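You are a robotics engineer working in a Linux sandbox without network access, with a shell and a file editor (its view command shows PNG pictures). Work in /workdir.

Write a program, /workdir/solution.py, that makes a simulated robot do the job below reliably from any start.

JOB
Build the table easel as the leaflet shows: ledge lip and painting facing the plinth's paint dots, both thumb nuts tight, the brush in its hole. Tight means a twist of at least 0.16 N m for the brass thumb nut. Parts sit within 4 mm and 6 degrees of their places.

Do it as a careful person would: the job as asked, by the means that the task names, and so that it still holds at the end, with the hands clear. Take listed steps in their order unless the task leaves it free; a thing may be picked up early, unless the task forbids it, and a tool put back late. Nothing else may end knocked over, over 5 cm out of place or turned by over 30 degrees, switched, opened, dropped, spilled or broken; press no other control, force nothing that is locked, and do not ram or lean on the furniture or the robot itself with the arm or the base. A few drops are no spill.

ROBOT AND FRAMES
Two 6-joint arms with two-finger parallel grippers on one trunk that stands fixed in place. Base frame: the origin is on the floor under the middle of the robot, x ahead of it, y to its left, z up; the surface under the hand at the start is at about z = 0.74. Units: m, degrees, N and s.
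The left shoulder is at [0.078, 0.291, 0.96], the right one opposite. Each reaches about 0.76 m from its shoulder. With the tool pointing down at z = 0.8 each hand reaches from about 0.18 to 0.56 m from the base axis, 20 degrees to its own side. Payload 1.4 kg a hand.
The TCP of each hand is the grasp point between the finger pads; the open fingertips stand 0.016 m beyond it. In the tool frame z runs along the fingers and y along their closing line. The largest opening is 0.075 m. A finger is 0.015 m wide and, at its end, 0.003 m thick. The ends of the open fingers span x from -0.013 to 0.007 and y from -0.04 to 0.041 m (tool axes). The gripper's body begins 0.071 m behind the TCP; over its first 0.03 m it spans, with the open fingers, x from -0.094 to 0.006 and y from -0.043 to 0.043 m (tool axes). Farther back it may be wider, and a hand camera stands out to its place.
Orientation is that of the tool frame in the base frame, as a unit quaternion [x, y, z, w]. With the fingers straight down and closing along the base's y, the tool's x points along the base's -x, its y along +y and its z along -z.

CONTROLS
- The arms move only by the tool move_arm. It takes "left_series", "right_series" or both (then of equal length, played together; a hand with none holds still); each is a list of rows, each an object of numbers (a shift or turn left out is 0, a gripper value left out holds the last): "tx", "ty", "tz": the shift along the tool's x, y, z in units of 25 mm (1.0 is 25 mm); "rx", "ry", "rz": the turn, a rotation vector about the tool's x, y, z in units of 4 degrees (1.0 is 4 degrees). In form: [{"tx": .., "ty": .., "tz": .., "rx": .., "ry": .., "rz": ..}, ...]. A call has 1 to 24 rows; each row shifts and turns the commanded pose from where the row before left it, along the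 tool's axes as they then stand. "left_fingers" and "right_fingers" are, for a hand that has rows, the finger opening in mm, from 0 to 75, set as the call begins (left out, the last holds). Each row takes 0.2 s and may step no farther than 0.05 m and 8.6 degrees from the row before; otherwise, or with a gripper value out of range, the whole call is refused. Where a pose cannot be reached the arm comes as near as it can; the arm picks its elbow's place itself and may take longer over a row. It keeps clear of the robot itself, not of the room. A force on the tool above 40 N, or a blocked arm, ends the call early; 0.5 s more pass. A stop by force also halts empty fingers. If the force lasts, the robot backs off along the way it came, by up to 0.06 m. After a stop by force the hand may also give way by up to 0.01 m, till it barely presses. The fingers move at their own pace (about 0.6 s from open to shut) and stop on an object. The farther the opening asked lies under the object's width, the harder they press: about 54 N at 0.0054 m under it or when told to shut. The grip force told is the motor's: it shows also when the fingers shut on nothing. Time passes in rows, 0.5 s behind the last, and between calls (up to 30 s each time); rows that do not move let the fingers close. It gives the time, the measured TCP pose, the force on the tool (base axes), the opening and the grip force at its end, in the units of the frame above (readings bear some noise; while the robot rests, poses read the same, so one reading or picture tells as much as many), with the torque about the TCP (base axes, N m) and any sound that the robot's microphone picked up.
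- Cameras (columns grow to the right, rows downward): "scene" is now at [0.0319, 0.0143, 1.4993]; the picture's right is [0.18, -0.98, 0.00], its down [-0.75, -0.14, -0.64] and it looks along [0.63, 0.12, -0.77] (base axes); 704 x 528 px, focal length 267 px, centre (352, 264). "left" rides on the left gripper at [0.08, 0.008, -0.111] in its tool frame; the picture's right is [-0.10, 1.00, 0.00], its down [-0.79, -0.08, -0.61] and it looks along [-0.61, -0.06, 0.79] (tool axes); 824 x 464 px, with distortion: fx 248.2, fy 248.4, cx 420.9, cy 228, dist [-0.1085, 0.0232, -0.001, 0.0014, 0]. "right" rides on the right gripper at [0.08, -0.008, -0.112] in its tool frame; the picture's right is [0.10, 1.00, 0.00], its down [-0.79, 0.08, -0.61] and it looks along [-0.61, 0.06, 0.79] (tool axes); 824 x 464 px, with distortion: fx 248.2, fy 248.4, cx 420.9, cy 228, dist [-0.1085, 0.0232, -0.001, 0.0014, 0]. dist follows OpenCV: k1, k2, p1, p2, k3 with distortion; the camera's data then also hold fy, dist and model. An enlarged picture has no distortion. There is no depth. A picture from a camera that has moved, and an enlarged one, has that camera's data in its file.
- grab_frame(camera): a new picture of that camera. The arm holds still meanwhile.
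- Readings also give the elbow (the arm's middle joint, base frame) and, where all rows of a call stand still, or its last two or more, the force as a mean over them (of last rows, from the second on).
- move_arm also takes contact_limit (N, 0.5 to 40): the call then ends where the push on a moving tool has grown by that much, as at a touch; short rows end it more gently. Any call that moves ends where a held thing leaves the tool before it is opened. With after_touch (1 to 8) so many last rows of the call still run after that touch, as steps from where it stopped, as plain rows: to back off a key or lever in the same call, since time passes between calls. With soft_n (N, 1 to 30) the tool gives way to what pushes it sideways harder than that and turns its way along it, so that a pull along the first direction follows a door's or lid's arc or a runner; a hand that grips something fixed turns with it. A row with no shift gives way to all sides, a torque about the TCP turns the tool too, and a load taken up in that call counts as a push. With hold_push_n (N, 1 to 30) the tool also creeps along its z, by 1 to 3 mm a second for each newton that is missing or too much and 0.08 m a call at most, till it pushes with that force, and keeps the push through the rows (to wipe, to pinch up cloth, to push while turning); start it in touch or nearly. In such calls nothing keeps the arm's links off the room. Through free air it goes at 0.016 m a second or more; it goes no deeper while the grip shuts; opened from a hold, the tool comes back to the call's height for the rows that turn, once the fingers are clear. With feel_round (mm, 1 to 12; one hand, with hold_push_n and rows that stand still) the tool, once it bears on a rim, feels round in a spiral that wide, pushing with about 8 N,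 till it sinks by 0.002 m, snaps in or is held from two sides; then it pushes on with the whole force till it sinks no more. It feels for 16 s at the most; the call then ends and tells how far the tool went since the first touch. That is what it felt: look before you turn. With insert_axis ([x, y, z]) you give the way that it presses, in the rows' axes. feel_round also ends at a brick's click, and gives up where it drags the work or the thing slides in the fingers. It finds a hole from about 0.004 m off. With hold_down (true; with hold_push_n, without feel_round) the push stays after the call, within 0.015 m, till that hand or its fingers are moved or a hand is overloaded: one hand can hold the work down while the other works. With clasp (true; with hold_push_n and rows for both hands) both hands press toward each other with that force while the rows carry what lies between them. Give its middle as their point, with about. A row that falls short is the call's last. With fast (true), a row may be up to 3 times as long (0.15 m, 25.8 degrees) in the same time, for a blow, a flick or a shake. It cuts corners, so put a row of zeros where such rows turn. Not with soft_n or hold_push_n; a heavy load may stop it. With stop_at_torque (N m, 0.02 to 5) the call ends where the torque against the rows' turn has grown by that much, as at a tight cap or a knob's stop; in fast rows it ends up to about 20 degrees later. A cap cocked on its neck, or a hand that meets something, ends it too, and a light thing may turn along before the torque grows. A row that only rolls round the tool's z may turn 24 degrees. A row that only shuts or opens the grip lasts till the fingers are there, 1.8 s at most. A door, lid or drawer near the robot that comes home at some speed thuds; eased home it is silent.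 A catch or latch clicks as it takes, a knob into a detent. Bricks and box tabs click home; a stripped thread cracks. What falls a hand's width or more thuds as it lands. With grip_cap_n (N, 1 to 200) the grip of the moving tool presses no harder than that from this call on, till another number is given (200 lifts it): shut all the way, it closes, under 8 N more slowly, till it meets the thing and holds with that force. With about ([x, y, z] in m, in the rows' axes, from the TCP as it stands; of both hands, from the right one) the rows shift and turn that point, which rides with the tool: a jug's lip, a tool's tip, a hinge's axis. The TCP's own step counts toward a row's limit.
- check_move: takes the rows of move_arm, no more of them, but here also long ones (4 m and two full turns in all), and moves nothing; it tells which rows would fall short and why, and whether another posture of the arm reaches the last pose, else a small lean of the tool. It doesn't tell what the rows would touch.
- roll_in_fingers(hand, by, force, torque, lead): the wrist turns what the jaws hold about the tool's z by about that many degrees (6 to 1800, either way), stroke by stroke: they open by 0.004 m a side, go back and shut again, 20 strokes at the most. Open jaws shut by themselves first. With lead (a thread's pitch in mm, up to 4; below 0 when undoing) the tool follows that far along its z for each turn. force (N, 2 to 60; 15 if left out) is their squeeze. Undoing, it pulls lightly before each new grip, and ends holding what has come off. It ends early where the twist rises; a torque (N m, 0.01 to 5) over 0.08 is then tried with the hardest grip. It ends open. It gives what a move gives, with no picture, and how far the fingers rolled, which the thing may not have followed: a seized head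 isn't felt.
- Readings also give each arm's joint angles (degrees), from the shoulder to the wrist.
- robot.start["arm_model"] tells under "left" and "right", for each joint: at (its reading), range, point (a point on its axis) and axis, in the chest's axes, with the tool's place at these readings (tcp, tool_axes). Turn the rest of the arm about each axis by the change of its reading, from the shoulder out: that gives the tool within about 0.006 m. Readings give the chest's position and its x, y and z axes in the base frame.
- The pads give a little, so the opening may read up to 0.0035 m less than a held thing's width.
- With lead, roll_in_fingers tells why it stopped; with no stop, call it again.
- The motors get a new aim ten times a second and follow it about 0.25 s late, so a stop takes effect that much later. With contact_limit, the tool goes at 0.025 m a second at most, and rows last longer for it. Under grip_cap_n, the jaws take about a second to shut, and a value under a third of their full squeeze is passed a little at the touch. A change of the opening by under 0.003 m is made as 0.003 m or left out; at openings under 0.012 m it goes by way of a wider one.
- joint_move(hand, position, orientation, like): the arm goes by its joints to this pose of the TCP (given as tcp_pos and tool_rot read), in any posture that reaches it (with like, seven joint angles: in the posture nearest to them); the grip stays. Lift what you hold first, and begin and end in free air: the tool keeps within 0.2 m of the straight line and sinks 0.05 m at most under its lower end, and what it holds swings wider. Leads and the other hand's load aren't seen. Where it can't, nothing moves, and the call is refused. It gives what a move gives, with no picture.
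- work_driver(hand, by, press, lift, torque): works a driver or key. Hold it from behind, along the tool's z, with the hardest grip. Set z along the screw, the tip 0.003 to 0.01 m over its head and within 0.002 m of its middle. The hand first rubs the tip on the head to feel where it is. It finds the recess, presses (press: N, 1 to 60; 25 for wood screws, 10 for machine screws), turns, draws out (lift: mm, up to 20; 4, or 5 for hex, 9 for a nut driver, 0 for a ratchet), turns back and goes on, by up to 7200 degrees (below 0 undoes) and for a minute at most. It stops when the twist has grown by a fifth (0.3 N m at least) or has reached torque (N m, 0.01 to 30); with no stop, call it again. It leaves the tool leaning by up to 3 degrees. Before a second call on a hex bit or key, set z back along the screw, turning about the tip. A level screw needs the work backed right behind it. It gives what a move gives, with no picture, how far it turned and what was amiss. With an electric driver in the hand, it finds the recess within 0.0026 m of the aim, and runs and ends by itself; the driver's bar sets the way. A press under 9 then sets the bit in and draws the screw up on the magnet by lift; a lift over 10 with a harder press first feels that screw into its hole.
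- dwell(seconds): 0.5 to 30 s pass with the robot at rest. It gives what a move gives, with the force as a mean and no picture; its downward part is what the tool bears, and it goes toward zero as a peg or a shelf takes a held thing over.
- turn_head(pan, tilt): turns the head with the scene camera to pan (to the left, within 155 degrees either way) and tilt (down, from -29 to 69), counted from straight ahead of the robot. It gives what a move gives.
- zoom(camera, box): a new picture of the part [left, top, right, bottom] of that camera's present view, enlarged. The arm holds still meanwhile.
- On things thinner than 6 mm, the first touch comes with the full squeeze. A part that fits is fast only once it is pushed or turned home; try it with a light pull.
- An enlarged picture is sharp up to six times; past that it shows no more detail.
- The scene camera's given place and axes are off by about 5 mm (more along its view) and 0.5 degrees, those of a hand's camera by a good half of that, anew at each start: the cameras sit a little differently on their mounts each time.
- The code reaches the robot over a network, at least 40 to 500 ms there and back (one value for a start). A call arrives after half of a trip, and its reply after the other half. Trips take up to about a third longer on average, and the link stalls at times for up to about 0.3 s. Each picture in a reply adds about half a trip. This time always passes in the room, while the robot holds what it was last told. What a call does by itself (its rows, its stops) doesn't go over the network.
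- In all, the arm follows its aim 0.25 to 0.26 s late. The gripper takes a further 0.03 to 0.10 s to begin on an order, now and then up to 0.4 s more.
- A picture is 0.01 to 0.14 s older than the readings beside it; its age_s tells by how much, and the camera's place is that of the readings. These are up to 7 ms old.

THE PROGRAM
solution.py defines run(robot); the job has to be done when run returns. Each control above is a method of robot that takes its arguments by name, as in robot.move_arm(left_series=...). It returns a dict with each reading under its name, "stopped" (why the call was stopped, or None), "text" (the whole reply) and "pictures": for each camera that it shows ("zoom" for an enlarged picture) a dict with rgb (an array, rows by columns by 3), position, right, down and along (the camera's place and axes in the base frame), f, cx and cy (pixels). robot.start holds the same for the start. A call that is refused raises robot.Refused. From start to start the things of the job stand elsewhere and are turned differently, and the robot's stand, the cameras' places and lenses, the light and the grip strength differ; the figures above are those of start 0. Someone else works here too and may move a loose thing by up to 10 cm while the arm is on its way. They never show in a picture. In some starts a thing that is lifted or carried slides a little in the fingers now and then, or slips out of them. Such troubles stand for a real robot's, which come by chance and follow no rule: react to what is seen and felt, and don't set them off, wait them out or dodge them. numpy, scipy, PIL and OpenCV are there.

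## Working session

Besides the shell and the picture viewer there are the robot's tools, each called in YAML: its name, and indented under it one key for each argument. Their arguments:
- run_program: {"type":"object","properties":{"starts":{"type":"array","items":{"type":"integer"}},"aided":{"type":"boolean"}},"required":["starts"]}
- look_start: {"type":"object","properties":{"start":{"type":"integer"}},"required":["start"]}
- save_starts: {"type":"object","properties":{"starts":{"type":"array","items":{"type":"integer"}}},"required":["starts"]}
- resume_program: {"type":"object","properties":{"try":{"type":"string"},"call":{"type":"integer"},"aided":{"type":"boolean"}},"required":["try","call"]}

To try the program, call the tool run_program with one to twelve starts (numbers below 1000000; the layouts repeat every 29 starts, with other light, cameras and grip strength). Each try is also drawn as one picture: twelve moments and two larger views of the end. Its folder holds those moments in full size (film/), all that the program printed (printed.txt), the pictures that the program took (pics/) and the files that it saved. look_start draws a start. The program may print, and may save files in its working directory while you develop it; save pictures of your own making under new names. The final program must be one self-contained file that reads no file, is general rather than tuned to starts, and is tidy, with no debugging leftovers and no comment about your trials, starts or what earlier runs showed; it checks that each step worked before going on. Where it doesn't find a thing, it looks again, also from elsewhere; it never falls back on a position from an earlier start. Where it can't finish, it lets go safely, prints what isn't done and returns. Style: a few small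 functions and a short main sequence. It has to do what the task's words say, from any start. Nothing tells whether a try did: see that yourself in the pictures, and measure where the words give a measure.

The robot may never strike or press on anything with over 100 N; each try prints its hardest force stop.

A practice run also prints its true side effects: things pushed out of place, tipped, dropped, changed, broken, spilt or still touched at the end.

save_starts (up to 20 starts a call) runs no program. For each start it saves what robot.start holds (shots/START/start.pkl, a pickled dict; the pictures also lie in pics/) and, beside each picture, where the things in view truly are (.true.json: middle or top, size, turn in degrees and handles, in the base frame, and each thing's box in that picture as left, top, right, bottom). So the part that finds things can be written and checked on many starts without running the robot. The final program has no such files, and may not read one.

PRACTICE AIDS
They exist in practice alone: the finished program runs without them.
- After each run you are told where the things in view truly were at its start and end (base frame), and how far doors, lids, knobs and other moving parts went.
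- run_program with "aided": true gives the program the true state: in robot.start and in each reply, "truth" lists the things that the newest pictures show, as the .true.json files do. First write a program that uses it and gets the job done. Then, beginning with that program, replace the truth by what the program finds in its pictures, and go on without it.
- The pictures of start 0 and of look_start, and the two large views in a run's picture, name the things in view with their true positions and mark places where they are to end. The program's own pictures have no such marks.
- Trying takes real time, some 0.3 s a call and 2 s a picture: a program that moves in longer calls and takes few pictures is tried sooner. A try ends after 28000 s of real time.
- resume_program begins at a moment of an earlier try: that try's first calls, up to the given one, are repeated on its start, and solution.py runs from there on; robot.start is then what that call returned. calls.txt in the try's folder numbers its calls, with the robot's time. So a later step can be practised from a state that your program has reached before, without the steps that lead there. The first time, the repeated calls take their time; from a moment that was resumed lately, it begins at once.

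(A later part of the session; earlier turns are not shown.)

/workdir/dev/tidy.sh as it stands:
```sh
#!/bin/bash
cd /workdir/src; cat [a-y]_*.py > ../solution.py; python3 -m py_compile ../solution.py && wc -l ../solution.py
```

run_program:
  starts: [145,146,148,149,150,154,155,156,157,159,160,161]
  aided: true

```text
start 145: the program ran to its end; ended at 2406 s after 1164 calls; force stops 0; side effects: easel nut is still touched; picture: runs/043_start145/film.png
truly, at the start (base frame, m): easel upright middle [0.368, -0.175, 0.764], turned -134.0 degrees; square spacer middle [0.298, 0.166, 0.752], turned 79.0 degrees; easel upright middle [0.428, -0.177, 0.764], turned -134.0 degrees; square spacer middle [0.48, -0.169, 0.76], turned -75.0 degrees; easel ledge middle [0.352, 0.435, 0.766], turned -90.0 degrees; painted canvas middle [0.579, 0.435, 0.798], turned -90.0 degrees; grooved clamp bar middle [0.433, 0.435, 0.764], turned -90.0 degrees; top rail middle [0.503, 0.435, 0.761], turned -90.0 degrees; chubby brush middle [0.566, -0.239, 0.815], turned -92.0 degrees; brass thumb nut middle [0.337, 0.046, 0.747], turned -134.0 degrees; brass thumb nut middle [0.602, -0.174, 0.755], turned -7.0 degrees; easel plinth middle [0.475, 0.145, 0.753], turned -90.0 degrees; upright board middle [0.448, -0.175, 0.755], turned -92.0 degrees; ledge board middle [0.448, 0.435, 0.751], turned -90.0 degrees
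truly, at the end (base frame, m): easel upright middle [0.375, 0.232, 0.849], turned 0.0 degrees; easel upright middle [0.374, 0.062, 0.849], turned -2.0 degrees; square spacer middle [0.376, 0.232, 0.778], turned -88.0 degrees; easel ledge middle [0.364, 0.147, 0.8], turned -90.0 degrees; painted canvas middle [0.375, 0.146, 0.848], turned -90.0 degrees; grooved clamp bar middle [0.375, 0.147, 0.901], turned 90.0 degrees; top rail middle [0.374, 0.147, 0.931], turned 89.0 degrees; chubby brush middle [0.566, -0.239, 0.815], turned -92.0 degrees; brass thumb nut middle [0.376, 0.233, 0.944], turned 58.0 degrees; brass thumb nut middle [0.374, 0.062, 0.943], turned -138.0 degrees; easel plinth middle [0.35, 0.147, 0.753], turned -90.0 degrees; ledge board middle [0.448, 0.44, 0.751], turned -93.0 degrees; upright board middle [0.448, -0.175, 0.755], turned -92.0 degrees
TIMEOUT at step 13
7 troubles

start 146: the program ran to its end; ended at 1717 s after 908 calls; force stops 0; side effects: none; picture: runs/043_start146/film.png
truly, at the start (base frame, m): easel upright middle [0.375, -0.308, 0.764], turned -89.0 degrees; square spacer middle [0.353, -0.036, 0.752], turned 79.0 degrees; easel upright middle [0.435, -0.308, 0.764], turned -89.0 degrees; square spacer middle [0.505, -0.325, 0.76], turned -90.0 degrees; easel ledge middle [0.349, 0.312, 0.766], turned -93.0 degrees; painted canvas middle [0.575, 0.3, 0.798], turned -93.0 degrees; grooved clamp bar middle [0.43, 0.308, 0.764], turned -93.0 degrees; top rail middle [0.499, 0.304, 0.761], turned -93.0 degrees; chubby brush middle [0.575, -0.365, 0.815], turned -90.0 degrees; brass thumb nut middle [0.455, -0.151, 0.747], turned 18.0 degrees; brass thumb nut middle [0.662, -0.326, 0.747], turned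 98.0 degrees; easel plinth middle [0.475, -0.005, 0.753], turned -90.0 degrees; ledge board middle [0.445, 0.307, 0.751], turned -93.0 degrees; upright board middle [0.455, -0.305, 0.755], turned -90.0 degrees
truly, at the end (base frame, m): easel upright middle [0.38, 0.082, 0.849], turned -1.0 degrees; easel upright middle [0.383, -0.088, 0.849], turned 0.0 degrees; easel ledge middle [0.371, -0.003, 0.8], turned -89.0 degrees; painted canvas middle [0.381, -0.003, 0.848], turned -89.0 degrees; grooved clamp bar middle [0.382, -0.003, 0.901], turned 91.0 degrees; top rail middle [0.381, -0.004, 0.931], turned -89.0 degrees; chubby brush middle [0.314, -0.09, 0.813], turned -56.0 degrees; brass thumb nut middle [0.383, -0.088, 0.943], turned 97.0 degrees; brass thumb nut middle [0.38, 0.082, 0.943], turned 14.0 degrees; upright board middle [0.456, -0.304, 0.755], turned -90.0 degrees
The easel is built.
7 troubles

start 148: the program ran to its end; ended at 2220 s after 1193 calls; force stops 0; side effects: easel nut was dropped, not set down; easel clamp was dropped, not set down; picture: runs/043_start148/film.png
truly, at the start (base frame, m): easel upright middle [0.375, -0.308, 0.764], turned -87.0 degrees; square spacer middle [0.305, -0.085, 0.752], turned -16.0 degrees; easel upright middle [0.435, -0.308, 0.764], turned -87.0 degrees; square spacer middle [0.482, -0.297, 0.76], turned 50.0 degrees; easel ledge middle [0.345, 0.368, 0.765], turned -73.0 degrees; painted canvas middle [0.586, 0.295, 0.798], turned -90.0 degrees; grooved clamp bar middle [0.44, 0.295, 0.764], turned -90.0 degrees; top rail middle [0.51, 0.295, 0.761], turned -90.0 degrees; chubby brush middle [0.575, -0.365, 0.815], turned -90.0 degrees; brass thumb nut middle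 [0.589, -0.118, 0.747], turned -147.0 degrees; brass thumb nut middle [0.666, -0.351, 0.747], turned -42.0 degrees; ledge board middle [0.455, 0.295, 0.751], turned -90.0 degrees; upright board middle [0.455, -0.305, 0.755], turned -90.0 degrees
truly, at the end (base frame, m): easel upright middle [0.374, 0.081, 0.849], turned 0.0 degrees; easel upright middle [0.375, -0.089, 0.849], turned -1.0 degrees; easel ledge middle [0.364, -0.004, 0.8], turned -90.0 degrees; painted canvas middle [0.374, -0.003, 0.848], turned -90.0 degrees; grooved clamp bar middle [0.374, -0.004, 0.906], turned 90.0 degrees; top rail middle [0.374, -0.004, 0.931], turned 91.0 degrees; chubby brush middle [0.512, -0.01, 0.746], turned -169.0 degrees; brass thumb nut middle [0.374, 0.081, 0.943], turned 138.0 degrees; brass thumb nut middle [0.375, -0.089, 0.943], turned 20.0 degrees; upright board middle [0.455, -0.305, 0.755], turned -90.0 degrees
Stopped: the nut was not found. Not done: second nut, brush, moving the hands away
18 troubles

start 149: the program ran to its end; ended at 1709 s after 976 calls; force stops 0; side effects: none; picture: runs/043_start149/film.png
truly, at the start (base frame, m): easel upright middle [0.325, -0.158, 0.764], turned -44.0 degrees; square spacer middle [0.231, 0.125, 0.752], turned 46.0 degrees; easel upright middle [0.385, -0.158, 0.764], turned -44.0 degrees; square spacer middle [0.455, -0.175, 0.76], turned -90.0 degrees; easel ledge middle [0.302, 0.449, 0.766], turned -95.0 degrees; painted canvas middle [0.528, 0.431, 0.798], turned -95.0 degrees; grooved clamp bar middle [0.383, 0.443, 0.764], turned -95.0 degrees; top rail middle [0.453, 0.437, 0.761], turned -95.0 degrees; chubby brush middle [0.525, -0.215, 0.815], turned -90.0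 degrees; brass thumb nut middle [0.267, -0.161, 0.755], turned -115.0 degrees; brass thumb nut middle [0.623, -0.21, 0.747], turned 130.0 degrees; easel plinth middle [0.425, 0.145, 0.753], turned -90.0 degrees; ledge board middle [0.398, 0.441, 0.751], turned -95.0 degrees; upright board middle [0.405, -0.155, 0.755], turned -90.0 degrees; easel leaflet middle [0.747, 0.16, 0.873], turned -92.0 degrees
truly, at the end (base frame, m): easel upright middle [0.376, 0.23, 0.849], turned -2.0 degrees; easel upright middle [0.377, 0.061, 0.849], turned -1.0 degrees; easel ledge middle [0.366, 0.145, 0.8], turned -90.0 degrees; painted canvas middle [0.377, 0.145, 0.848], turned -90.0 degrees; grooved clamp bar middle [0.377, 0.145, 0.901], turned 90.0 degrees; top rail middle [0.376, 0.146, 0.931], turned 90.0 degrees; chubby brush middle [0.307, 0.06, 0.813], turned 2.0 degrees; brass thumb nut middle [0.376, 0.23, 0.943], turned 166.0 degrees; brass thumb nut middle [0.377, 0.061, 0.943], turned -53.0 degrees; ledge board middle [0.398, 0.441, 0.751], turned -95.0 degrees; upright board middle [0.405, -0.155, 0.755], turned -90.0 degrees
The easel is built.
5 troubles

start 150: the program ran to its end; ended at 1377 s after 806 calls; force stops 0; side effects: none; picture: runs/043_start150/film.png
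truly, at the start (base frame, m): easel upright middle [0.375, -0.308, 0.764], turned -87.0 degrees; square spacer middle [0.642, -0.445, 0.752], turned 92.0 degrees; easel upright middle [0.435, -0.308, 0.764], turned -87.0 degrees; square spacer middle [0.482, -0.314, 0.76], turned 15.0 degrees; easel ledge middle [0.35, 0.313, 0.766], turned -95.0 degrees; painted canvas middle [0.576, 0.295, 0.798], turned -95.0 degrees; grooved clamp bar middle [0.431, 0.306, 0.764], turned -95.0 degrees; top rail middle [0.501, 0.301, 0.761], turned -95.0 degrees; chubby brush middle [0.575, -0.365, 0.815], turned -90.0 degrees; brass thumb nut middle [0.623, 0.13, 0.747], turned -95.0 degrees; brass thumb nut middle [0.674, -0.279, 0.747], turned 156.0 degrees; ledge board middle [0.446, 0.305, 0.751], turned -95.0 degrees; upright board middle [0.455, -0.305, 0.755], turned -90.0 degrees
truly, at the end (base frame, m): easel upright middle [0.385, 0.081, 0.849], turned 0.0 degrees; square spacer middle [0.385, -0.089, 0.778], turned 90.0 degrees; easel upright middle [0.386, -0.089, 0.849], turned 0.0 degrees; square spacer middle [0.384, 0.081, 0.778], turned 90.0 degrees; easel ledge middle [0.374, -0.004, 0.8], turned -90.0 degrees; painted canvas middle [0.385, -0.005, 0.848], turned -89.0 degrees; grooved clamp bar middle [0.472, 0.021, 0.748], turned -93.0 degrees; top rail middle [0.504, 0.297, 0.761], turned -94.0 degrees; chubby brush middle [0.576, -0.365, 0.815], turned -90.0 degrees; brass thumb nut middle [0.623, 0.13, 0.747], turned -95.0 degrees; brass thumb nut middle [0.674, -0.279, 0.747], turned 156.0 degrees; upright board middle [0.456, -0.305, 0.755], turned -90.0 degrees
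Stopped: the clamp bar does not go in. Not done: clamp bar, top rail, first nut, second nut, brush, moving the hands away
9 troubles

start 154: the program ran to its end; ended at 1422 s after 811 calls; force stops 0; side effects: none; picture: runs/043_start154/film.png
truly, at the start (base frame, m): easel upright middle [0.275, -0.158, 0.764], turned -87.0 degrees; square spacer middle [0.409, 0.001, 0.752], turned -2.0 degrees; easel upright middle [0.335, -0.158, 0.764], turned -87.0 degrees; square spacer middle [0.381, -0.183, 0.76], turned -169.0 degrees; easel ledge middle [0.254, 0.429, 0.766], turned -88.0 degrees; painted canvas middle [0.481, 0.437, 0.798], turned -88.0 degrees; grooved clamp bar middle [0.335, 0.432, 0.764], turned -88.0 degrees; top rail middle [0.405, 0.434, 0.761], turned -88.0 degrees; chubby brush middle [0.475, -0.215, 0.815], turned -90.0 degrees; brass thumb nut middle [0.644, -0.085, 0.747], turned -77.0 degrees; brass thumb nut middle [0.551, -0.198, 0.747], turned -165.0 degrees; easel plinth middle [0.375, 0.145, 0.753], turned -90.0 degrees; ledge board middle [0.35, 0.432, 0.751], turned -88.0 degrees; easel leaflet middle [0.688, 0.195, 0.873], turned -91.0 degrees; upright board middle [0.355, -0.155, 0.755], turned -90.0 degrees
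truly, at the end (base frame, m): easel upright middle [0.399, 0.059, 0.849], turned 88.0 degrees; square spacer middle [0.399, 0.059, 0.778], turned 0.0 degrees; easel upright middle [0.4, 0.23, 0.849], turned 88.0 degrees; easel ledge middle [0.389, 0.144, 0.8], turned -90.0 degrees; painted canvas middle [0.4, 0.143, 0.848], turned -91.0 degrees; grooved clamp bar middle [0.4, 0.144, 0.901], turned 90.0 degrees; top rail middle [0.399, 0.144, 0.931], turned 90.0 degrees; chubby brush middle [0.329, 0.06, 0.813], turned -33.0 degrees; brass thumb nut middle [0.399, 0.059, 0.943], turned -169.0 degrees; brass thumb nut middle [0.4, 0.23, 0.943], turned 126.0 degrees; ledge board middle [0.35, 0.432, 0.751], turned -88.0 degrees; upright board middle [0.355, -0.155, 0.755], turned -90.0 degrees
The easel is built.
6 troubles

start 155: the program ran to its end; ended at 1582 s after 845 calls; force stops 0; side effects: none; picture: runs/043_start155/film.png
truly, at the start (base frame, m): easel upright middle [0.316, -0.267, 0.764], turned -86.0 degrees; square spacer middle [0.248, -0.007, 0.752], turned -177.0 degrees; easel upright middle [0.376, -0.266, 0.764], turned -86.0 degrees; square spacer middle [0.419, -0.231, 0.76], turned 112.0 degrees; easel ledge middle [0.312, 0.367, 0.766], turned 95.0 degrees; painted canvas middle [0.525, 0.348, 0.798], turned -87.0 degrees; grooved clamp bar middle [0.379, 0.341, 0.764], turned -87.0 degrees; top rail middle [0.449, 0.344, 0.761], turned -87.0 degrees; chubby brush middle [0.516, -0.321, 0.815], turned -89.0 degrees; brass thumb nut middle [0.541, -0.085, 0.747], turned 38.0 degrees; brass thumb nut middle [0.598, -0.272, 0.747], turned 132.0 degrees; upright board middle [0.395, -0.263, 0.755], turned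 -89.0 degrees; easel plinth middle [0.425, 0.045, 0.753], turned -90.0 degrees; ledge board middle [0.394, 0.342, 0.751], turned -87.0 degrees
truly, at the end (base frame, m): easel upright middle [0.382, 0.131, 0.849], turned 90.0 degrees; square spacer middle [0.381, 0.131, 0.778], turned 0.0 degrees; easel upright middle [0.381, -0.039, 0.849], turned -2.0 degrees; easel ledge middle [0.37, 0.046, 0.8], turned -90.0 degrees; painted canvas middle [0.381, 0.047, 0.848], turned -91.0 degrees; grooved clamp bar middle [0.382, 0.045, 0.901], turned 89.0 degrees; top rail middle [0.381, 0.045, 0.931], turned -91.0 degrees; chubby brush middle [0.516, -0.321, 0.815], turned -89.0 degrees; brass thumb nut middle [0.381, -0.04, 0.943], turned -104.0 degrees; brass thumb nut middle [0.252, 0.191, 0.754], turned -109.0 degrees; upright board middle [0.395, -0.263, 0.755], turned -89.0 degrees; ledge board middle [0.394, 0.342, 0.751], turned -87.0 degrees
Stopped: the nut was not found. Not done: second nut, brush, moving the hands away
12 troubles

start 156: the program ran to its end; ended at 383 s after 204 calls; force stops 0; side effects: none; picture: runs/043_start156/film.png
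truly, at the start (base frame, m): easel upright middle [0.275, -0.108, 0.764], turned -89.0 degrees; square spacer middle [0.367, 0.046, 0.752], turned -20.0 degrees; easel upright middle [0.335, -0.108, 0.764], turned -89.0 degrees; square spacer middle [0.405, -0.125, 0.76], turned -90.0 degrees; easel ledge middle [0.259, 0.495, 0.766], turned -90.0 degrees; painted canvas middle [0.486, 0.495, 0.798], turned -90.0 degrees; grooved clamp bar middle [0.33, 0.534, 0.764], turned 86.0 degrees; top rail middle [0.41, 0.495, 0.761], turned -90.0 degrees; chubby brush middle [0.475, -0.165, 0.815], turned -90.0 degrees; brass thumb nut middle [0.63, -0.062, 0.747], turned -105.0 degrees; brass thumb nut middle [0.557, -0.13, 0.747], turned -151.0 degrees; easel plinth middle [0.375, 0.195, 0.753], turned -90.0 degrees; ledge board middle [0.355, 0.495, 0.751], turned -90.0 degrees; easel leaflet middle [0.645, 0.252, 0.873], turned -89.0 degrees; upright board middle [0.355, -0.105, 0.755], turned -90.0 degrees
truly, at the end (base frame, m): easel upright middle [0.576, -0.211, 0.748], turned 67.0 degrees; square spacer middle [0.369, 0.048, 0.752], turned -11.0 degrees; easel upright middle [0.399, 0.279, 0.849], turned 89.0 degrees; square spacer middle [0.405, -0.125, 0.76], turned -90.0 degrees; easel ledge middle [0.259, 0.495, 0.766], turned -90.0 degrees; painted canvas middle [0.486, 0.495, 0.798], turned -90.0 degrees; grooved clamp bar middle [0.33, 0.534, 0.764], turned 86.0 degrees; top rail middle [0.41, 0.495, 0.761], turned -90.0 degrees; chubby brush middle [0.476, -0.165, 0.815], turned -90.0 degrees; brass thumb nut middle [0.63, -0.062, 0.747], turned -105.0 degrees; brass thumb nut middle [0.557, -0.13, 0.747], turned -151.0 degrees; ledge board middle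 [0.355, 0.495, 0.751], turned -90.0 degrees
Stopped: there is no room to set the upright down. Not done: second upright, first spacer, second spacer, ledge, canvas, clamp bar, top rail, first nut, second nut, brush, moving the hands away
9 troubles

start 157: the program ran to its end; ended at 1784 s after 1007 calls; force stops 0; side effects: none; picture: runs/043_start157/film.png
truly, at the start (base frame, m): easel upright middle [0.323, -0.213, 0.764], turned -46.0 degrees; square spacer middle [0.556, -0.317, 0.76], turned 84.0 degrees; easel upright middle [0.382, -0.216, 0.764], turned -46.0 degrees; square spacer middle [0.423, -0.253, 0.76], turned -150.0 degrees; easel ledge middle [0.299, 0.388, 0.766], turned -89.0 degrees; painted canvas middle [0.525, 0.394, 0.798], turned -89.0 degrees; grooved clamp bar middle [0.38, 0.39, 0.764], turned -89.0 degrees; top rail middle [0.449, 0.392, 0.761], turned -89.0 degrees; chubby brush middle [0.52, -0.279, 0.815], turned -92.0 degrees; brass thumb nut middle [0.249, -0.197, 0.755], turned 131.0 degrees; brass thumb nut middle [0.612, -0.209, 0.747], turned -39.0 degrees; easel plinth middle [0.425, 0.095, 0.753], turned -90.0 degrees; ledge board middle [0.395, 0.391, 0.751], turned -89.0 degrees; upright board middle [0.403, -0.214, 0.755], turned -92.0 degrees; easel leaflet middle [0.71, 0.112, 0.873], turned -82.0 degrees
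truly, at the end (base frame, m): easel upright middle [0.37, 0.178, 0.849], turned 90.0 degrees; square spacer middle [0.37, 0.179, 0.778], turned 0.0 degrees; easel upright middle [0.369, 0.008, 0.849], turned 88.0 degrees; easel ledge middle [0.359, 0.093, 0.8], turned -91.0 degrees; painted canvas middle [0.369, 0.094, 0.848], turned -91.0 degrees; grooved clamp bar middle [0.369, 0.093, 0.901], turned 90.0 degrees; top rail middle [0.37, 0.093, 0.931], turned -90.0 degrees; chubby brush middle [0.52, -0.279, 0.815], turned -92.0 degrees; brass thumb nut middle [0.37, 0.178, 0.944], turned -59.0 degrees; brass thumb nut middle [0.369, 0.008, 0.943], turned 66.0 degrees; ledge board middle [0.395, 0.391, 0.751], turned -89.0 degrees; upright board middle [0.402, -0.214, 0.755], turned -92.0 degrees
Stopped: the nut was not found. Not done: second nut, brush, moving the hands away
14 troubles

start 159: the program ran to its end; ended at 1755 s after 900 calls; force stops 0; side effects: none; picture: runs/043_start159/film.png
truly, at the start (base frame, m): easel upright middle [0.325, -0.258, 0.764], turned -149.0 degrees; square spacer middle [0.269, -0.046, 0.752], turned 49.0 degrees; easel upright middle [0.385, -0.258, 0.764], turned -149.0 degrees; square spacer middle [0.429, -0.306, 0.76], turned -80.0 degrees; easel ledge middle [0.322, 0.369, 0.766], turned 77.0 degrees; painted canvas middle [0.536, 0.345, 0.798], turned -90.0 degrees; grooved clamp bar middle [0.414, 0.315, 0.764], turned -90.0 degrees; top rail middle [0.46, 0.345, 0.761], turned -90.0 degrees; chubby brush middle [0.525, -0.315, 0.815], turned -90.0 degrees; brass thumb nut middle [0.281, 0.01, 0.747], turned 70.0 degrees; brass thumb nut middle [0.563, -0.285, 0.755], turned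 127.0 degrees; easel plinth middle [0.425, 0.045, 0.753], turned -90.0 degrees; upright board middle [0.405, -0.255, 0.755], turned -90.0 degrees; ledge board middle [0.405, 0.345, 0.751], turned -90.0 degrees
truly, at the end (base frame, m): easel upright middle [0.375, 0.13, 0.849], turned 90.0 degrees; square spacer middle [0.375, 0.13, 0.778], turned 90.0 degrees; easel upright middle [0.375, -0.04, 0.849], turned 89.0 degrees; easel ledge middle [0.364, 0.045, 0.8], turned -90.0 degrees; painted canvas middle [0.375, 0.045, 0.848], turned -90.0 degrees; grooved clamp bar middle [0.375, 0.045, 0.901], turned 90.0 degrees; top rail middle [0.375, 0.045, 0.931], turned -89.0 degrees; chubby brush middle [0.525, -0.315, 0.815], turned -90.0 degrees; brass thumb nut middle [0.374, 0.13, 0.944], turned -74.0 degrees; brass thumb nut middle [0.375, -0.04, 0.943], turned 38.0 degrees; upright board middle [0.405, -0.255, 0.755], turned -90.0 degrees; ledge board middle [0.405, 0.345, 0.751], turned -90.0 degrees
Stopped: the nut was not found. Not done: second nut, brush, moving the hands away
13 troubles

start 160: the program ran to its end; ended at 1971 s after 963 calls; force stops 0; side effects: none; picture: runs/043_start160/film.png
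truly, at the start (base frame, m): easel upright middle [0.375, -0.258, 0.764], turned -80.0 degrees; square spacer middle [0.336, -0.154, 0.76], turned -88.0 degrees; easel upright middle [0.435, -0.258, 0.764], turned -80.0 degrees; square spacer middle [0.491, -0.312, 0.76], turned -105.0 degrees; easel ledge middle [0.355, 0.344, 0.766], turned -93.0 degrees; painted canvas middle [0.582, 0.331, 0.798], turned -93.0 degrees; grooved clamp bar middle [0.435, 0.369, 0.764], turned -103.0 degrees; top rail middle [0.506, 0.335, 0.761], turned -93.0 degrees; chubby brush middle [0.575, -0.315, 0.815], turned -90.0 degrees; brass thumb nut middle [0.48, -0.109, 0.747], turned 41.0 degrees; brass thumb nut middle [0.662, -0.29, 0.747], turned 60.0 degrees; easel plinth middle [0.475, 0.045, 0.753], turned -90.0 degrees; upright board middle [0.455, -0.255, 0.755], turned -90.0 degrees; ledge board middle [0.451, 0.338, 0.751], turned -93.0 degrees
truly, at the end (base frame, m): easel upright middle [0.384, -0.039, 0.849], turned 0.0 degrees; square spacer middle [0.385, 0.13, 0.778], turned 179.0 degrees; easel upright middle [0.385, 0.13, 0.849], turned -2.0 degrees; easel ledge middle [0.374, 0.045, 0.8], turned -90.0 degrees; painted canvas middle [0.385, 0.045, 0.848], turned -90.0 degrees; grooved clamp bar middle [0.384, 0.045, 0.901], turned 90.0 degrees; top rail middle [0.385, 0.045, 0.931], turned 90.0 degrees; chubby brush middle [0.575, -0.315, 0.815], turned -90.0 degrees; brass thumb nut middle [0.384, -0.039, 0.943], turned -89.0 degrees; brass thumb nut middle [0.385, 0.13, 0.943], turned -34.0 degrees; upright board middle [0.455, -0.255, 0.755], turned -90.0 degrees; ledge board middle [0.451, 0.339, 0.751], turned -94.0 degrees
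Stopped: the nut was not found. Not done: second nut, brush, moving the hands away
12 troubles

start 161: the program ran to its end; ended at 1262 s after 760 calls; force stops 0; side effects: none; picture: runs/043_start161/film.png
truly, at the start (base frame, m): easel upright middle [0.375, -0.258, 0.764], turned -69.0 degrees; square spacer middle [0.512, -0.113, 0.757], turned -94.0 degrees; easel upright middle [0.435, -0.258, 0.764], turned -69.0 degrees; square spacer middle [0.483, -0.229, 0.76], turned 79.0 degrees; easel ledge middle [0.351, 0.381, 0.766], turned -101.0 degrees; painted canvas middle [0.573, 0.336, 0.798], turned -101.0 degrees; grooved clamp bar middle [0.43, 0.365, 0.764], turned -101.0 degrees; top rail middle [0.499, 0.351, 0.761], turned -101.0 degrees; chubby brush middle [0.575, -0.315, 0.815], turned -90.0 degrees; brass thumb nut middle [0.317, -0.133, 0.755], turned 70.0 degrees; brass thumb nut middle [0.651, -0.248, 0.747], turned 149.0 degrees; upright board middle [0.455, -0.255, 0.755], turned -90.0 degrees; easel plinth middle [0.475, 0.045, 0.753], turned -90.0 degrees; ledge board middle [0.445, 0.362, 0.751], turned -101.0 degrees
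truly, at the end (base frame, m): easel upright middle [0.379, 0.132, 0.849], turned 91.0 degrees; square spacer middle [0.38, 0.133, 0.778], turned 1.0 degrees; easel upright middle [0.382, -0.037, 0.849], turned 1.0 degrees; easel ledge middle [0.369, 0.048, 0.8], turned -89.0 degrees; painted canvas middle [0.38, 0.048, 0.848], turned -89.0 degrees; grooved clamp bar middle [0.38, 0.047, 0.901], turned 91.0 degrees; top rail middle [0.379, 0.047, 0.931], turned 91.0 degrees; chubby brush middle [0.562, -0.312, 0.815], turned -88.0 degrees; brass thumb nut middle [0.377, 0.132, 0.944], turned 156.0 degrees; brass thumb nut middle [0.652, -0.248, 0.747], turned 149.0 degrees; upright board middle [0.44, -0.257, 0.755], turned -88.0 degrees; ledge board middle [0.445, 0.362, 0.751], turned -101.0 degrees
Stopped: the nut was not found. Not done: first nut, second nut, brush, moving the hands away
12 troubles
```

```bash
cd /workdir; dev/tidy.sh; grep -H "TROUBLE\|REPLY\|DROP" runs/043_*/log.txt | grep -v "torque grew\|on purpose" | cut -c1-200 | sed 's/runs.043_start//; s/.log.txt//'
```

```text
1834 ../solution.py
145:[89 174s] DROP spacer [380.9 -112.3 859.9 8.6 -14.1 -151.3]
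145:[107 208s] DROP nut [324.7 1.8 781.8 -0.2 0.5 -94.4]
145:[329 600s] TROUBLE the spacer was out of reach ['attempt', 'fit', 'pick', 'make_room', 'fetch']
145:[519 900s] DROP rail [487.2 311.8 883.0 -0.1 0.8 -2.0]
145:[520 902s]    REPLY move_arm None {'heard': 'thud'} [('left', [-9.8, 38.8, 0.0, 73.0, 68.3, 84.7, 78.5], [3.4, 1.5, 0.1])]
145:[775 1430s] TROUBLE the nut does not become tight ['main', 'run', 'attempt', 'fasten', 'tighten']
145:[921 1801s] TROUBLE the nut does not become tight ['main', 'run', 'attempt', 'fasten', 'tighten']
145:[1077 2183s] TROUBLE the nut does not become tight ['main', 'run', 'attempt', 'fasten', 'tighten']
146:[90 172s] DROP spacer [414.6 66.6 840.4 -1.9 -7.3 -44.0]
146:[151 282s] DROP upright [498.4 -223.6 929.9 61.6 -11.0 34.9]
146:[152 283s]    REPLY move_arm None {'heard': 'thud'} [('right', [1.8, 19.6, 0.0, 94.7, 40.3, 87.2, 68.8], [0.8, -0.5, -1.6])]
146:[304 529s] DROP ledge [370.4 304.1 816.3 1.0 1.2 -1.0]
146:[633 1123s] DROP nut [642.7 -237.8 813.3 4.3 2.4 125.1]
146:[799 1508s] DROP brush [291.9 -99.4 900.4 -7.1 2.6 -83.1]
146:[820 1551s] TROUBLE the brush was out of reach ['attempt', 'fit', 'pick', 'make_room', 'fetch']
146:[855 1631s] TROUBLE the brush was not found ['run', 'attempt', 'fit', 'next_part', 'locate']
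148:[239 440s] DROP spacer [432.2 -196.7 1000.4 -16.5 -21.0 87.5]
148:[240 441s]    REPLY move_arm None {'heard': 'thud'} [('right', [14.5, 24.2, 0.0, 66.7, 77.2, 90.7, 13.6], [3.0, 0.4, 0.4])]
148:[372 673s]    REPLY move_arm stopped in row 6 (left hand): the held thing left the tool; the commanded pose is now the  {} [('left', [-5.7, 61.6, 0.0, 41.7, 70.3, 50.0, -81.6
148:[372 673s] TROUBLE the left arm stopped in row 6 (left hand): the held thing left the tool; the commanded pose is now the measured one ['line', 'follow', '_t', 'trace', 'send
148:[422 748s] DROP clamp bar [436.3 239.8 884.0 8.9 4.6 152.1]
148:[423 750s]    REPLY move_arm None {'heard': 'thud'} [('left', [10.4, 29.0, 0.0, 86.3, 65.3, 105.1, 70.1], [0.9, -0.3, -0.9])]
148:[440 776s]    REPLY move_arm stopped in row 7 (left hand): the held thing left the tool; the commanded pose is now the  {} [('left', [9.8, 23.5, 0.0, 81.0, 69.8, 81.6, -95.0]
148:[440 776s] TROUBLE the left arm stopped in row 7 (left hand): the held thing left the tool; the commanded pose is now the measured one ['travel', 'follow', '_t', 'trace', 'se
148:[529 916s] TROUBLE the clamp bar does not go in ['run', 'attempt', 'fit', 'insert', 'enter']
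148:[674 1162s] DROP nut [490.3 -105.6 964.6 2.7 -1.1 -125.1]
148:[675 1163s]    REPLY move_arm None {'heard': 'thud'} [('right', [27.0, 33.1, 0.0, 62.7, 62.4, 102.9, 28.6], [4.7, 1.4, 1.7])]
148:[738 1259s] TROUBLE the nut is not on its seat ['attempt', 'fasten', 'fit', 'insert', 'confirm']
148:[786 1349s] TROUBLE the nut is not on its seat ['attempt', 'fasten', 'fit', 'insert', 'confirm']
148:[826 1445s] TROUBLE the nut was not found ['attempt', 'fasten', 'fit', 'next_part', 'locate']
148:[868 1536s]    REPLY move_arm stopped in row 8 (right hand): the held thing left the tool; the commanded pose is now the {} [('right', [-7.9, 68.0, 0.0, 44.1, 38.9, 74.5, -27
148:[868 1536s] TROUBLE the right arm stopped in row 8 (right hand): the held thing left the tool; the commanded pose is now the measured one ['line', 'follow', '_t', 'trace', 's
148:[1018 1878s] TROUBLE the nut was out of reach ['fasten', 'fit', 'pick', 'make_room', 'fetch']
148:[1055 1947s] TROUBLE the nut was not found ['attempt', 'fasten', 'fit', 'next_part', 'locate']
148:[1062 1953s] TROUBLE the nut was out of reach ['fasten', 'fit', 'pick', 'make_room', 'fetch']
148:[1100 2029s] TROUBLE the nut was not found ['attempt', 'fasten', 'fit', 'next_part', 'locate']
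148:[1137 2106s] TROUBLE the nut was not found ['attempt', 'fasten', 'fit', 'next_part', 'locate']
148:[1151 2127s] TROUBLE the nut was out of reach ['fasten', 'fit', 'pick', 'make_room', 'fetch']
148:[1192 2215s] TROUBLE the nut was not found ['attempt', 'fasten', 'fit', 'next_part', 'locate']
148:[1192 2215s] TROUBLE the nut was not found ['<module>', 'run', 'main', 'run', 'attempt']
149:[100 174s] DROP upright [380.5 -159.9 823.6 89.9 0.5 -0.4]
149:[231 387s] DROP spacer [440.7 -93.3 1015.2 0.2 -2.3 -130.7]
149:[232 388s]    REPLY move_arm None {'heard': 'thud'} [('left', [44.3, 27.0, 0.0, 77.9, 26.6, 93.0, -1.4], [1.6, -2.7, 1.1])]
149:[556 870s] TROUBLE the rail does not go in ['run', 'attempt', 'fit', 'insert', 'enter']
149:[560 882s] DROP rail [388.4 135.7 974.6 7.1 -0.9 -179.7]
149:[561 884s]    REPLY move_arm None {'heard': 'thud'} [('left', [10.9, 16.6, 0.0, 91.0, 72.2, 72.1, 98.2], [-1.4, 0.1, -0.6])]
149:[625 980s] DROP nut [262.1 -151.4 803.7 -0.1 1.5 0.1]
149:[932 1646s]    REPLY move_arm None {'left hand out of reach, approached as far as the arm can': 'row 7 (row 7: joint 4 at its end (1 is at the shoulder); short by 0.003 m and
150:[296 531s]    REPLY move_arm stopped in row 6 (left hand): the held thing left the tool; the commanded pose is now the  {} [('left', [-5.1, 60.6, 0.0, 45.1, 72.3, 51.8, -88.3
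150:[296 531s] TROUBLE the left arm stopped in row 6 (left hand): the held thing left the tool; the commanded pose is now the measured one ['line', 'follow', '_t', 'trace', 'send
150:[334 588s] DROP clamp bar [469.1 229.0 932.7 -8.0 3.5 140.0]
150:[335 589s]    REPLY move_arm None {'heard': 'thud'} [('left', [11.2, 22.4, 0.0, 86.4, 56.4, 104.6, 58.5], [0.2, 0.7, -0.7])]
150:[349 612s]    REPLY move_arm stopped in row 7 (left hand): the held thing left the tool; the commanded pose is now the  {} [('left', [18.9, 31.0, 0.0, 105.7, 33.3, 79.8, -97.
150:[349 612s] TROUBLE the left arm stopped in row 7 (left hand): the held thing left the tool; the commanded pose is now the measured one ['line', 'follow', '_t', 'trace', 'send
150:[443 756s] TROUBLE the clamp bar does not go in ['run', 'attempt', 'fit', 'insert', 'enter']
150:[534 915s] TROUBLE the clamp bar does not go in ['run', 'attempt', 'fit', 'insert', 'enter']
150:[622 1060s] TROUBLE the clamp bar does not go in ['run', 'attempt', 'fit', 'insert', 'enter']
150:[710 1212s] TROUBLE the clamp bar does not go in ['run', 'attempt', 'fit', 'insert', 'enter']
150:[796 1349s] TROUBLE the clamp bar does not go in ['run', 'attempt', 'fit', 'insert', 'enter']
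150:[797 1354s] TROUBLE the clamp bar does not go in ['<module>', 'run', 'main', 'run', 'attempt']
154:[90 156s] DROP upright [322.1 -129.5 811.0 88.5 5.2 15.6]
154:[176 280s] TROUBLE the spacer was not where it had been ['run', 'attempt', 'fit', 'pick']
154:[430 652s] TROUBLE the nut was not gripped ['attempt', 'fasten', 'fit', 'pick']
154:[438 661s] TROUBLE the nut was not where it had been ['attempt', 'fasten', 'fit', 'pick']
154:[451 691s] DROP nut [540.8 -101.4 879.4 66.3 23.5 -163.0]
154:[452 692s]    REPLY move_arm None {'heard': 'thud'} [('right', [23.2, 49.6, 0.0, 52.8, 56.2, 90.8, 0.8], [-0.8, -0.4, -1.1])]
154:[767 1364s] DROP brush [344.0 10.4 898.1 1.4 -3.6 84.8]
155:[134 250s] DROP upright [387.8 130.8 880.5 4.7 0.2 90.4]
155:[149 284s] TROUBLE the upright was out of reach ['attempt', 'fit', 'pick', 'make_room', 'fetch']
155:[193 372s] TROUBLE the upright binds ['run', 'attempt', 'fit', 'insert', 'lower']
155:[435 771s] DROP clamp bar [450.7 208.0 1094.8 -30.5 -1.9 93.3]
155:[436 772s]    REPLY move_arm None {'heard': 'thud'} [('left', [8.5, 2.9, 0.0, 79.0, 55.5, 82.3, 19.7], [-0.5, 0.1, -1.6])]
155:[714 1292s] DROP nut [424.3 113.7 986.0 0.5 -4.6 65.3]
155:[715 1293s]    REPLY move_arm None {'heard': 'thud'} [('right', [45.7, 42.2, 0.0, 48.7, 55.7, 87.4, -2.3], [-1.2, -1.8, -0.4])]
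155:[738 1343s] TROUBLE the nut was out of reach ['fasten', 'fit', 'pick', 'make_room', 'fetch']
155:[749 1371s] TROUBLE the nut was out of reach ['fasten', 'fit', 'pick', 'make_room', 'fetch']
155:[758 1393s] TROUBLE the nut was out of reach ['fasten', 'fit', 'pick', 'make_room', 'fetch']
155:[769 1419s] TROUBLE the nut was out of reach ['fasten', 'fit', 'pick', 'make_room', 'fetch']
155:[804 1489s] TROUBLE the nut was not found ['attempt', 'fasten', 'fit', 'next_part', 'locate']
155:[844 1578s] TROUBLE the nut was not found ['attempt', 'fasten', 'fit', 'next_part', 'locate']
155:[844 1578s] TROUBLE the nut was not found ['<module>', 'run', 'main', 'run', 'attempt']
156:[187 355s] TROUBLE the upright does not go in ['run', 'attempt', 'fit', 'insert', 'enter']
156:[189 357s] TROUBLE there is no room to set the upright down ['run', 'attempt', 'recover', 'set_down']
156:[190 357s] TROUBLE there is no room to set the upright down ['run', 'attempt', 'recover', 'set_down']
156:[191 357s] TROUBLE there is no room to set the upright down ['run', 'attempt', 'recover', 'set_down']
156:[192 357s] TROUBLE there is no room to set the upright down ['run', 'attempt', 'recover', 'set_down']
156:[193 357s] TROUBLE there is no room to set the upright down ['run', 'attempt', 'recover', 'set_down']
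156:[194 357s] TROUBLE there is no room to set the upright down ['run', 'attempt', 'recover', 'set_down']
156:[194 357s] TROUBLE there is no room to set the upright down ['<module>', 'run', 'main', 'run', 'attempt']
156:[195 357s] TROUBLE there is no room to set the upright down ['run', 'attempt', 'recover', 'set_down']
157:[210 339s] TROUBLE no free way for the right arm ['attempt', 'fit', 'pick', 'go', 'route']
157:[227 370s] DROP spacer [393.5 -40.9 1007.9 6.6 0.1 95.2]
157:[228 371s]    REPLY move_arm None {'heard': 'thud'} [('right', [48.0, -0.5, 0.0, 106.1, 26.5, 119.3, 31.5], [0.3, 0.8, -1.2])]
157:[289 470s] DROP ledge [401.1 124.1 991.2 -3.9 -6.4 1.3]
157:[290 471s]    REPLY move_arm None {'heard': 'thud'} [('left', [27.7, 13.5, 0.0, 84.4, 68.5, 81.2, -58.8], [-1.5, 2.2, -1.6])]
157:[447 688s] DROP rail [443.2 216.9 951.0 0.9 -5.3 -1.9]
157:[448 689s]    REPLY move_arm None {'heard': 'thud'} [('left', [15.1, 21.2, 0.0, 82.7, 67.9, 82.8, -75.1], [2.2, -0.2, -0.8])]
157:[502 766s] DROP nut [432.6 -100.9 956.5 -23.8 -21.6 31.6]
157:[547 858s] TROUBLE the nut was not found ['attempt', 'fasten', 'fit', 'next_part', 'locate']
157:[772 1327s] TROUBLE the nut is not on its seat ['attempt', 'fasten', 'fit', 'insert', 'confirm']
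157:[813 1405s] TROUBLE the nut was not found ['attempt', 'fasten', 'fit', 'next_part', 'locate']
157:[855 1487s] TROUBLE the nut was not found ['attempt', 'fasten', 'fit', 'next_part', 'locate']
157:[891 1565s] TROUBLE the nut was not found ['attempt', 'fasten', 'fit', 'next_part', 'locate']
157:[935 1649s] TROUBLE the nut was not found ['attempt', 'fasten', 'fit', 'next_part', 'locate']
157:[968 1708s] TROUBLE the nut was not found ['attempt', 'fasten', 'fit', 'next_part', 'locate']
157:[1006 1781s] TROUBLE the nut was not found ['attempt', 'fasten', 'fit', 'next_part', 'locate']
157:[1006 1781s] TROUBLE the nut was not found ['<module>', 'run', 'main', 'run', 'attempt']
159:[107 208s]    REPLY move_arm stopped in row 4 (left hand): the held thing left the tool; the commanded pose is now the  {} [('left', [37.0, 30.9, 0.0, 98.6, 45.5, 88.4, 59.2]
159:[107 208s] TROUBLE the left arm stopped in row 4 (left hand): the held thing left the tool; the commanded pose is now the measured one ['_drop', 'follow', '_t', 'trace', 'sen
159:[252 446s]    REPLY move_arm None {'the left forearm leant on something, up to 17 N': ''} [('left', [27.4, 21.7, 0.0, 118.3, 45.3, 85.3, 17.5], [-2.9, -0.5, 5.8])]
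159:[254 449s]    REPLY move_arm None {'the left forearm leant on something, up to 28 N': ''} [('left', [27.1, 21.1, 0.0, 121.6, 41.0, 84.7, 17.2], [-10.5, 3.3, 18.7])]
159:[256 452s]    REPLY move_arm None {'the left forearm leant on something, up to 30 N': ''} [('left', [27.1, 21.1, 0.0, 121.6, 41.0, 84.6, 17.3], [-11.5, 4.0, 15.9])]
159:[257 456s]    REPLY move_arm None {'left hand out of reach, approached as far as the arm can': "row 16 (row 16: the arm would meet the robot's body; short by 0.003 m and 3.0 
159:[264 466s] TROUBLE the spacer was not gripped ['attempt', 'fit', 'pick', 'pick']
159:[270 479s]    REPLY move_arm None {'the left forearm leant on something, up to 16 N': ''} [('left', [24.6, 18.9, 0.0, 123.1, 40.6, 83.6, 23.3], [-1.9, 0.7, 7.0])]
159:[272 482s]    REPLY move_arm None {'the left forearm leant on something, up to 15 N': ''} [('left', [24.4, 25.4, 0.0, 131.2, 38.5, 83.4, 23.8], [0.4, 1.6, 0.8])]
159:[274 485s]    REPLY move_arm None {'the left forearm leant on something, up to 5 N': ''} [('left', [24.9, 29.0, 0.0, 132.7, 33.7, 83.9, 23.0], [-0.4, 2.3, 1.3])]
159:[280 494s]    REPLY move_arm None {'left hand out of reach, approached as far as the arm can': "row 2 (row 2: the arm would meet the robot's body; short by 0.015 m and 0.0 de
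159:[280 494s] TROUBLE the left arm is out of reach, approached as far as the arm can ['_drop', 'follow', '_t', 'trace', 'send', 'call']
159:[295 534s] TROUBLE out of reach of the left arm ['pick', 'pick', 'line', 'joints']
159:[519 904s] TROUBLE the nut was out of reach ['fasten', 'fit', 'pick', 'make_room', 'fetch']
159:[646 1225s] TROUBLE the nut was out of reach ['fasten', 'fit', 'pick', 'make_room', 'fetch']
159:[699 1324s] TROUBLE the nut is not on its seat ['attempt', 'fasten', 'fit', 'insert', 'confirm']
159:[761 1459s] TROUBLE the nut was not found ['attempt', 'fasten', 'fit', 'pick', 'locate']
159:[786 1495s] TROUBLE the nut was out of reach ['fasten', 'fit', 'pick', 'make_room', 'fetch']
159:[824 1590s] TROUBLE the nut was not found ['attempt', 'fasten', 'fit', 'next_part', 'locate']
159:[857 1656s] TROUBLE the nut was not found ['attempt', 'fasten', 'fit', 'next_part', 'locate']
159:[899 1751s] TROUBLE the nut was not found ['attempt', 'fasten', 'fit', 'next_part', 'locate']
159:[899 1751s] TROUBLE the nut was not found ['<module>', 'run', 'main', 'run', 'attempt']
160:[141 284s] DROP upright [512.3 -196.3 871.9 68.5 -1.1 37.0]
160:[429 793s] DROP rail [427.3 69.8 1000.4 -9.0 6.6 177.7]
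160:[430 795s]    REPLY move_arm None {'heard': 'thud'} [('left', [31.1, 27.2, 0.0, 63.0, 73.5, 75.4, -58.8], [-1.3, 0.3, -0.6])]
160:[435 799s] TROUBLE the rail was out of reach ['attempt', 'fit', 'pick', 'make_room', 'fetch']
160:[509 948s] DROP nut [481.0 -110.5 811.3 12.8 -6.3 -35.7]
160:[731 1430s] TROUBLE the nut is not on its seat ['attempt', 'fasten', 'fit', 'insert', 'confirm']
160:[751 1476s] TROUBLE the nut was out of reach ['fasten', 'fit', 'pick', 'make_room', 'fetch']
160:[795 1578s] TROUBLE the nut was not found ['attempt', 'fasten', 'fit', 'next_part', 'locate']
160:[836 1670s] TROUBLE the nut was not found ['attempt', 'fasten', 'fit', 'next_part', 'locate']
160:[880 1768s] TROUBLE the nut was not found ['attempt', 'fasten', 'fit', 'next_part', 'locate']
160:[919 1862s] TROUBLE the nut was not found ['attempt', 'fasten', 'fit', 'next_part', 'locate']
160:[961 1963s] TROUBLE the nut was not found ['attempt', 'fasten', 'fit', 'next_part', 'locate']
160:[961 1963s] TROUBLE the nut was not found ['<module>', 'run', 'main', 'run', 'attempt']
161:[135 228s] DROP upright [541.0 -178.5 912.1 47.0 -6.4 51.3]
161:[147 246s] TROUBLE the upright was out of reach ['attempt', 'fit', 'pick', 'make_room', 'fetch']
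161:[155 260s] TROUBLE the upright was out of reach ['attempt', 'fit', 'pick', 'make_room', 'fetch']
161:[164 275s] TROUBLE the upright was out of reach ['attempt', 'fit', 'pick', 'make_room', 'fetch']
161:[521 787s] DROP nut [444.5 201.7 1067.7 -33.8 -0.3 125.8]
161:[522 788s]    REPLY move_arm None {'heard': 'thud'} [('left', [10.5, 4.6, 0.0, 80.5, 57.5, 82.9, 3.7], [1.6, -1.1, 2.3])]
161:[573 870s] TROUBLE the nut is not on its seat ['attempt', 'fasten', 'fit', 'insert', 'confirm']
161:[608 938s] TROUBLE the nut was not found ['attempt', 'fasten', 'fit', 'next_part', 'locate']
161:[651 1023s] TROUBLE the nut was not found ['attempt', 'fasten', 'fit', 'pick', 'locate']
161:[688 1103s] TROUBLE the nut was not found ['attempt', 'fasten', 'fit', 'next_part', 'locate']
161:[721 1174s] TROUBLE the nut was not found ['attempt', 'fasten', 'fit', 'next_part', 'locate']
161:[759 1257s] TROUBLE the nut was not found ['attempt', 'fasten', 'fit', 'next_part', 'locate']
161:[759 1257s] TROUBLE the nut was not found ['<module>', 'run', 'main', 'run', 'attempt']
```

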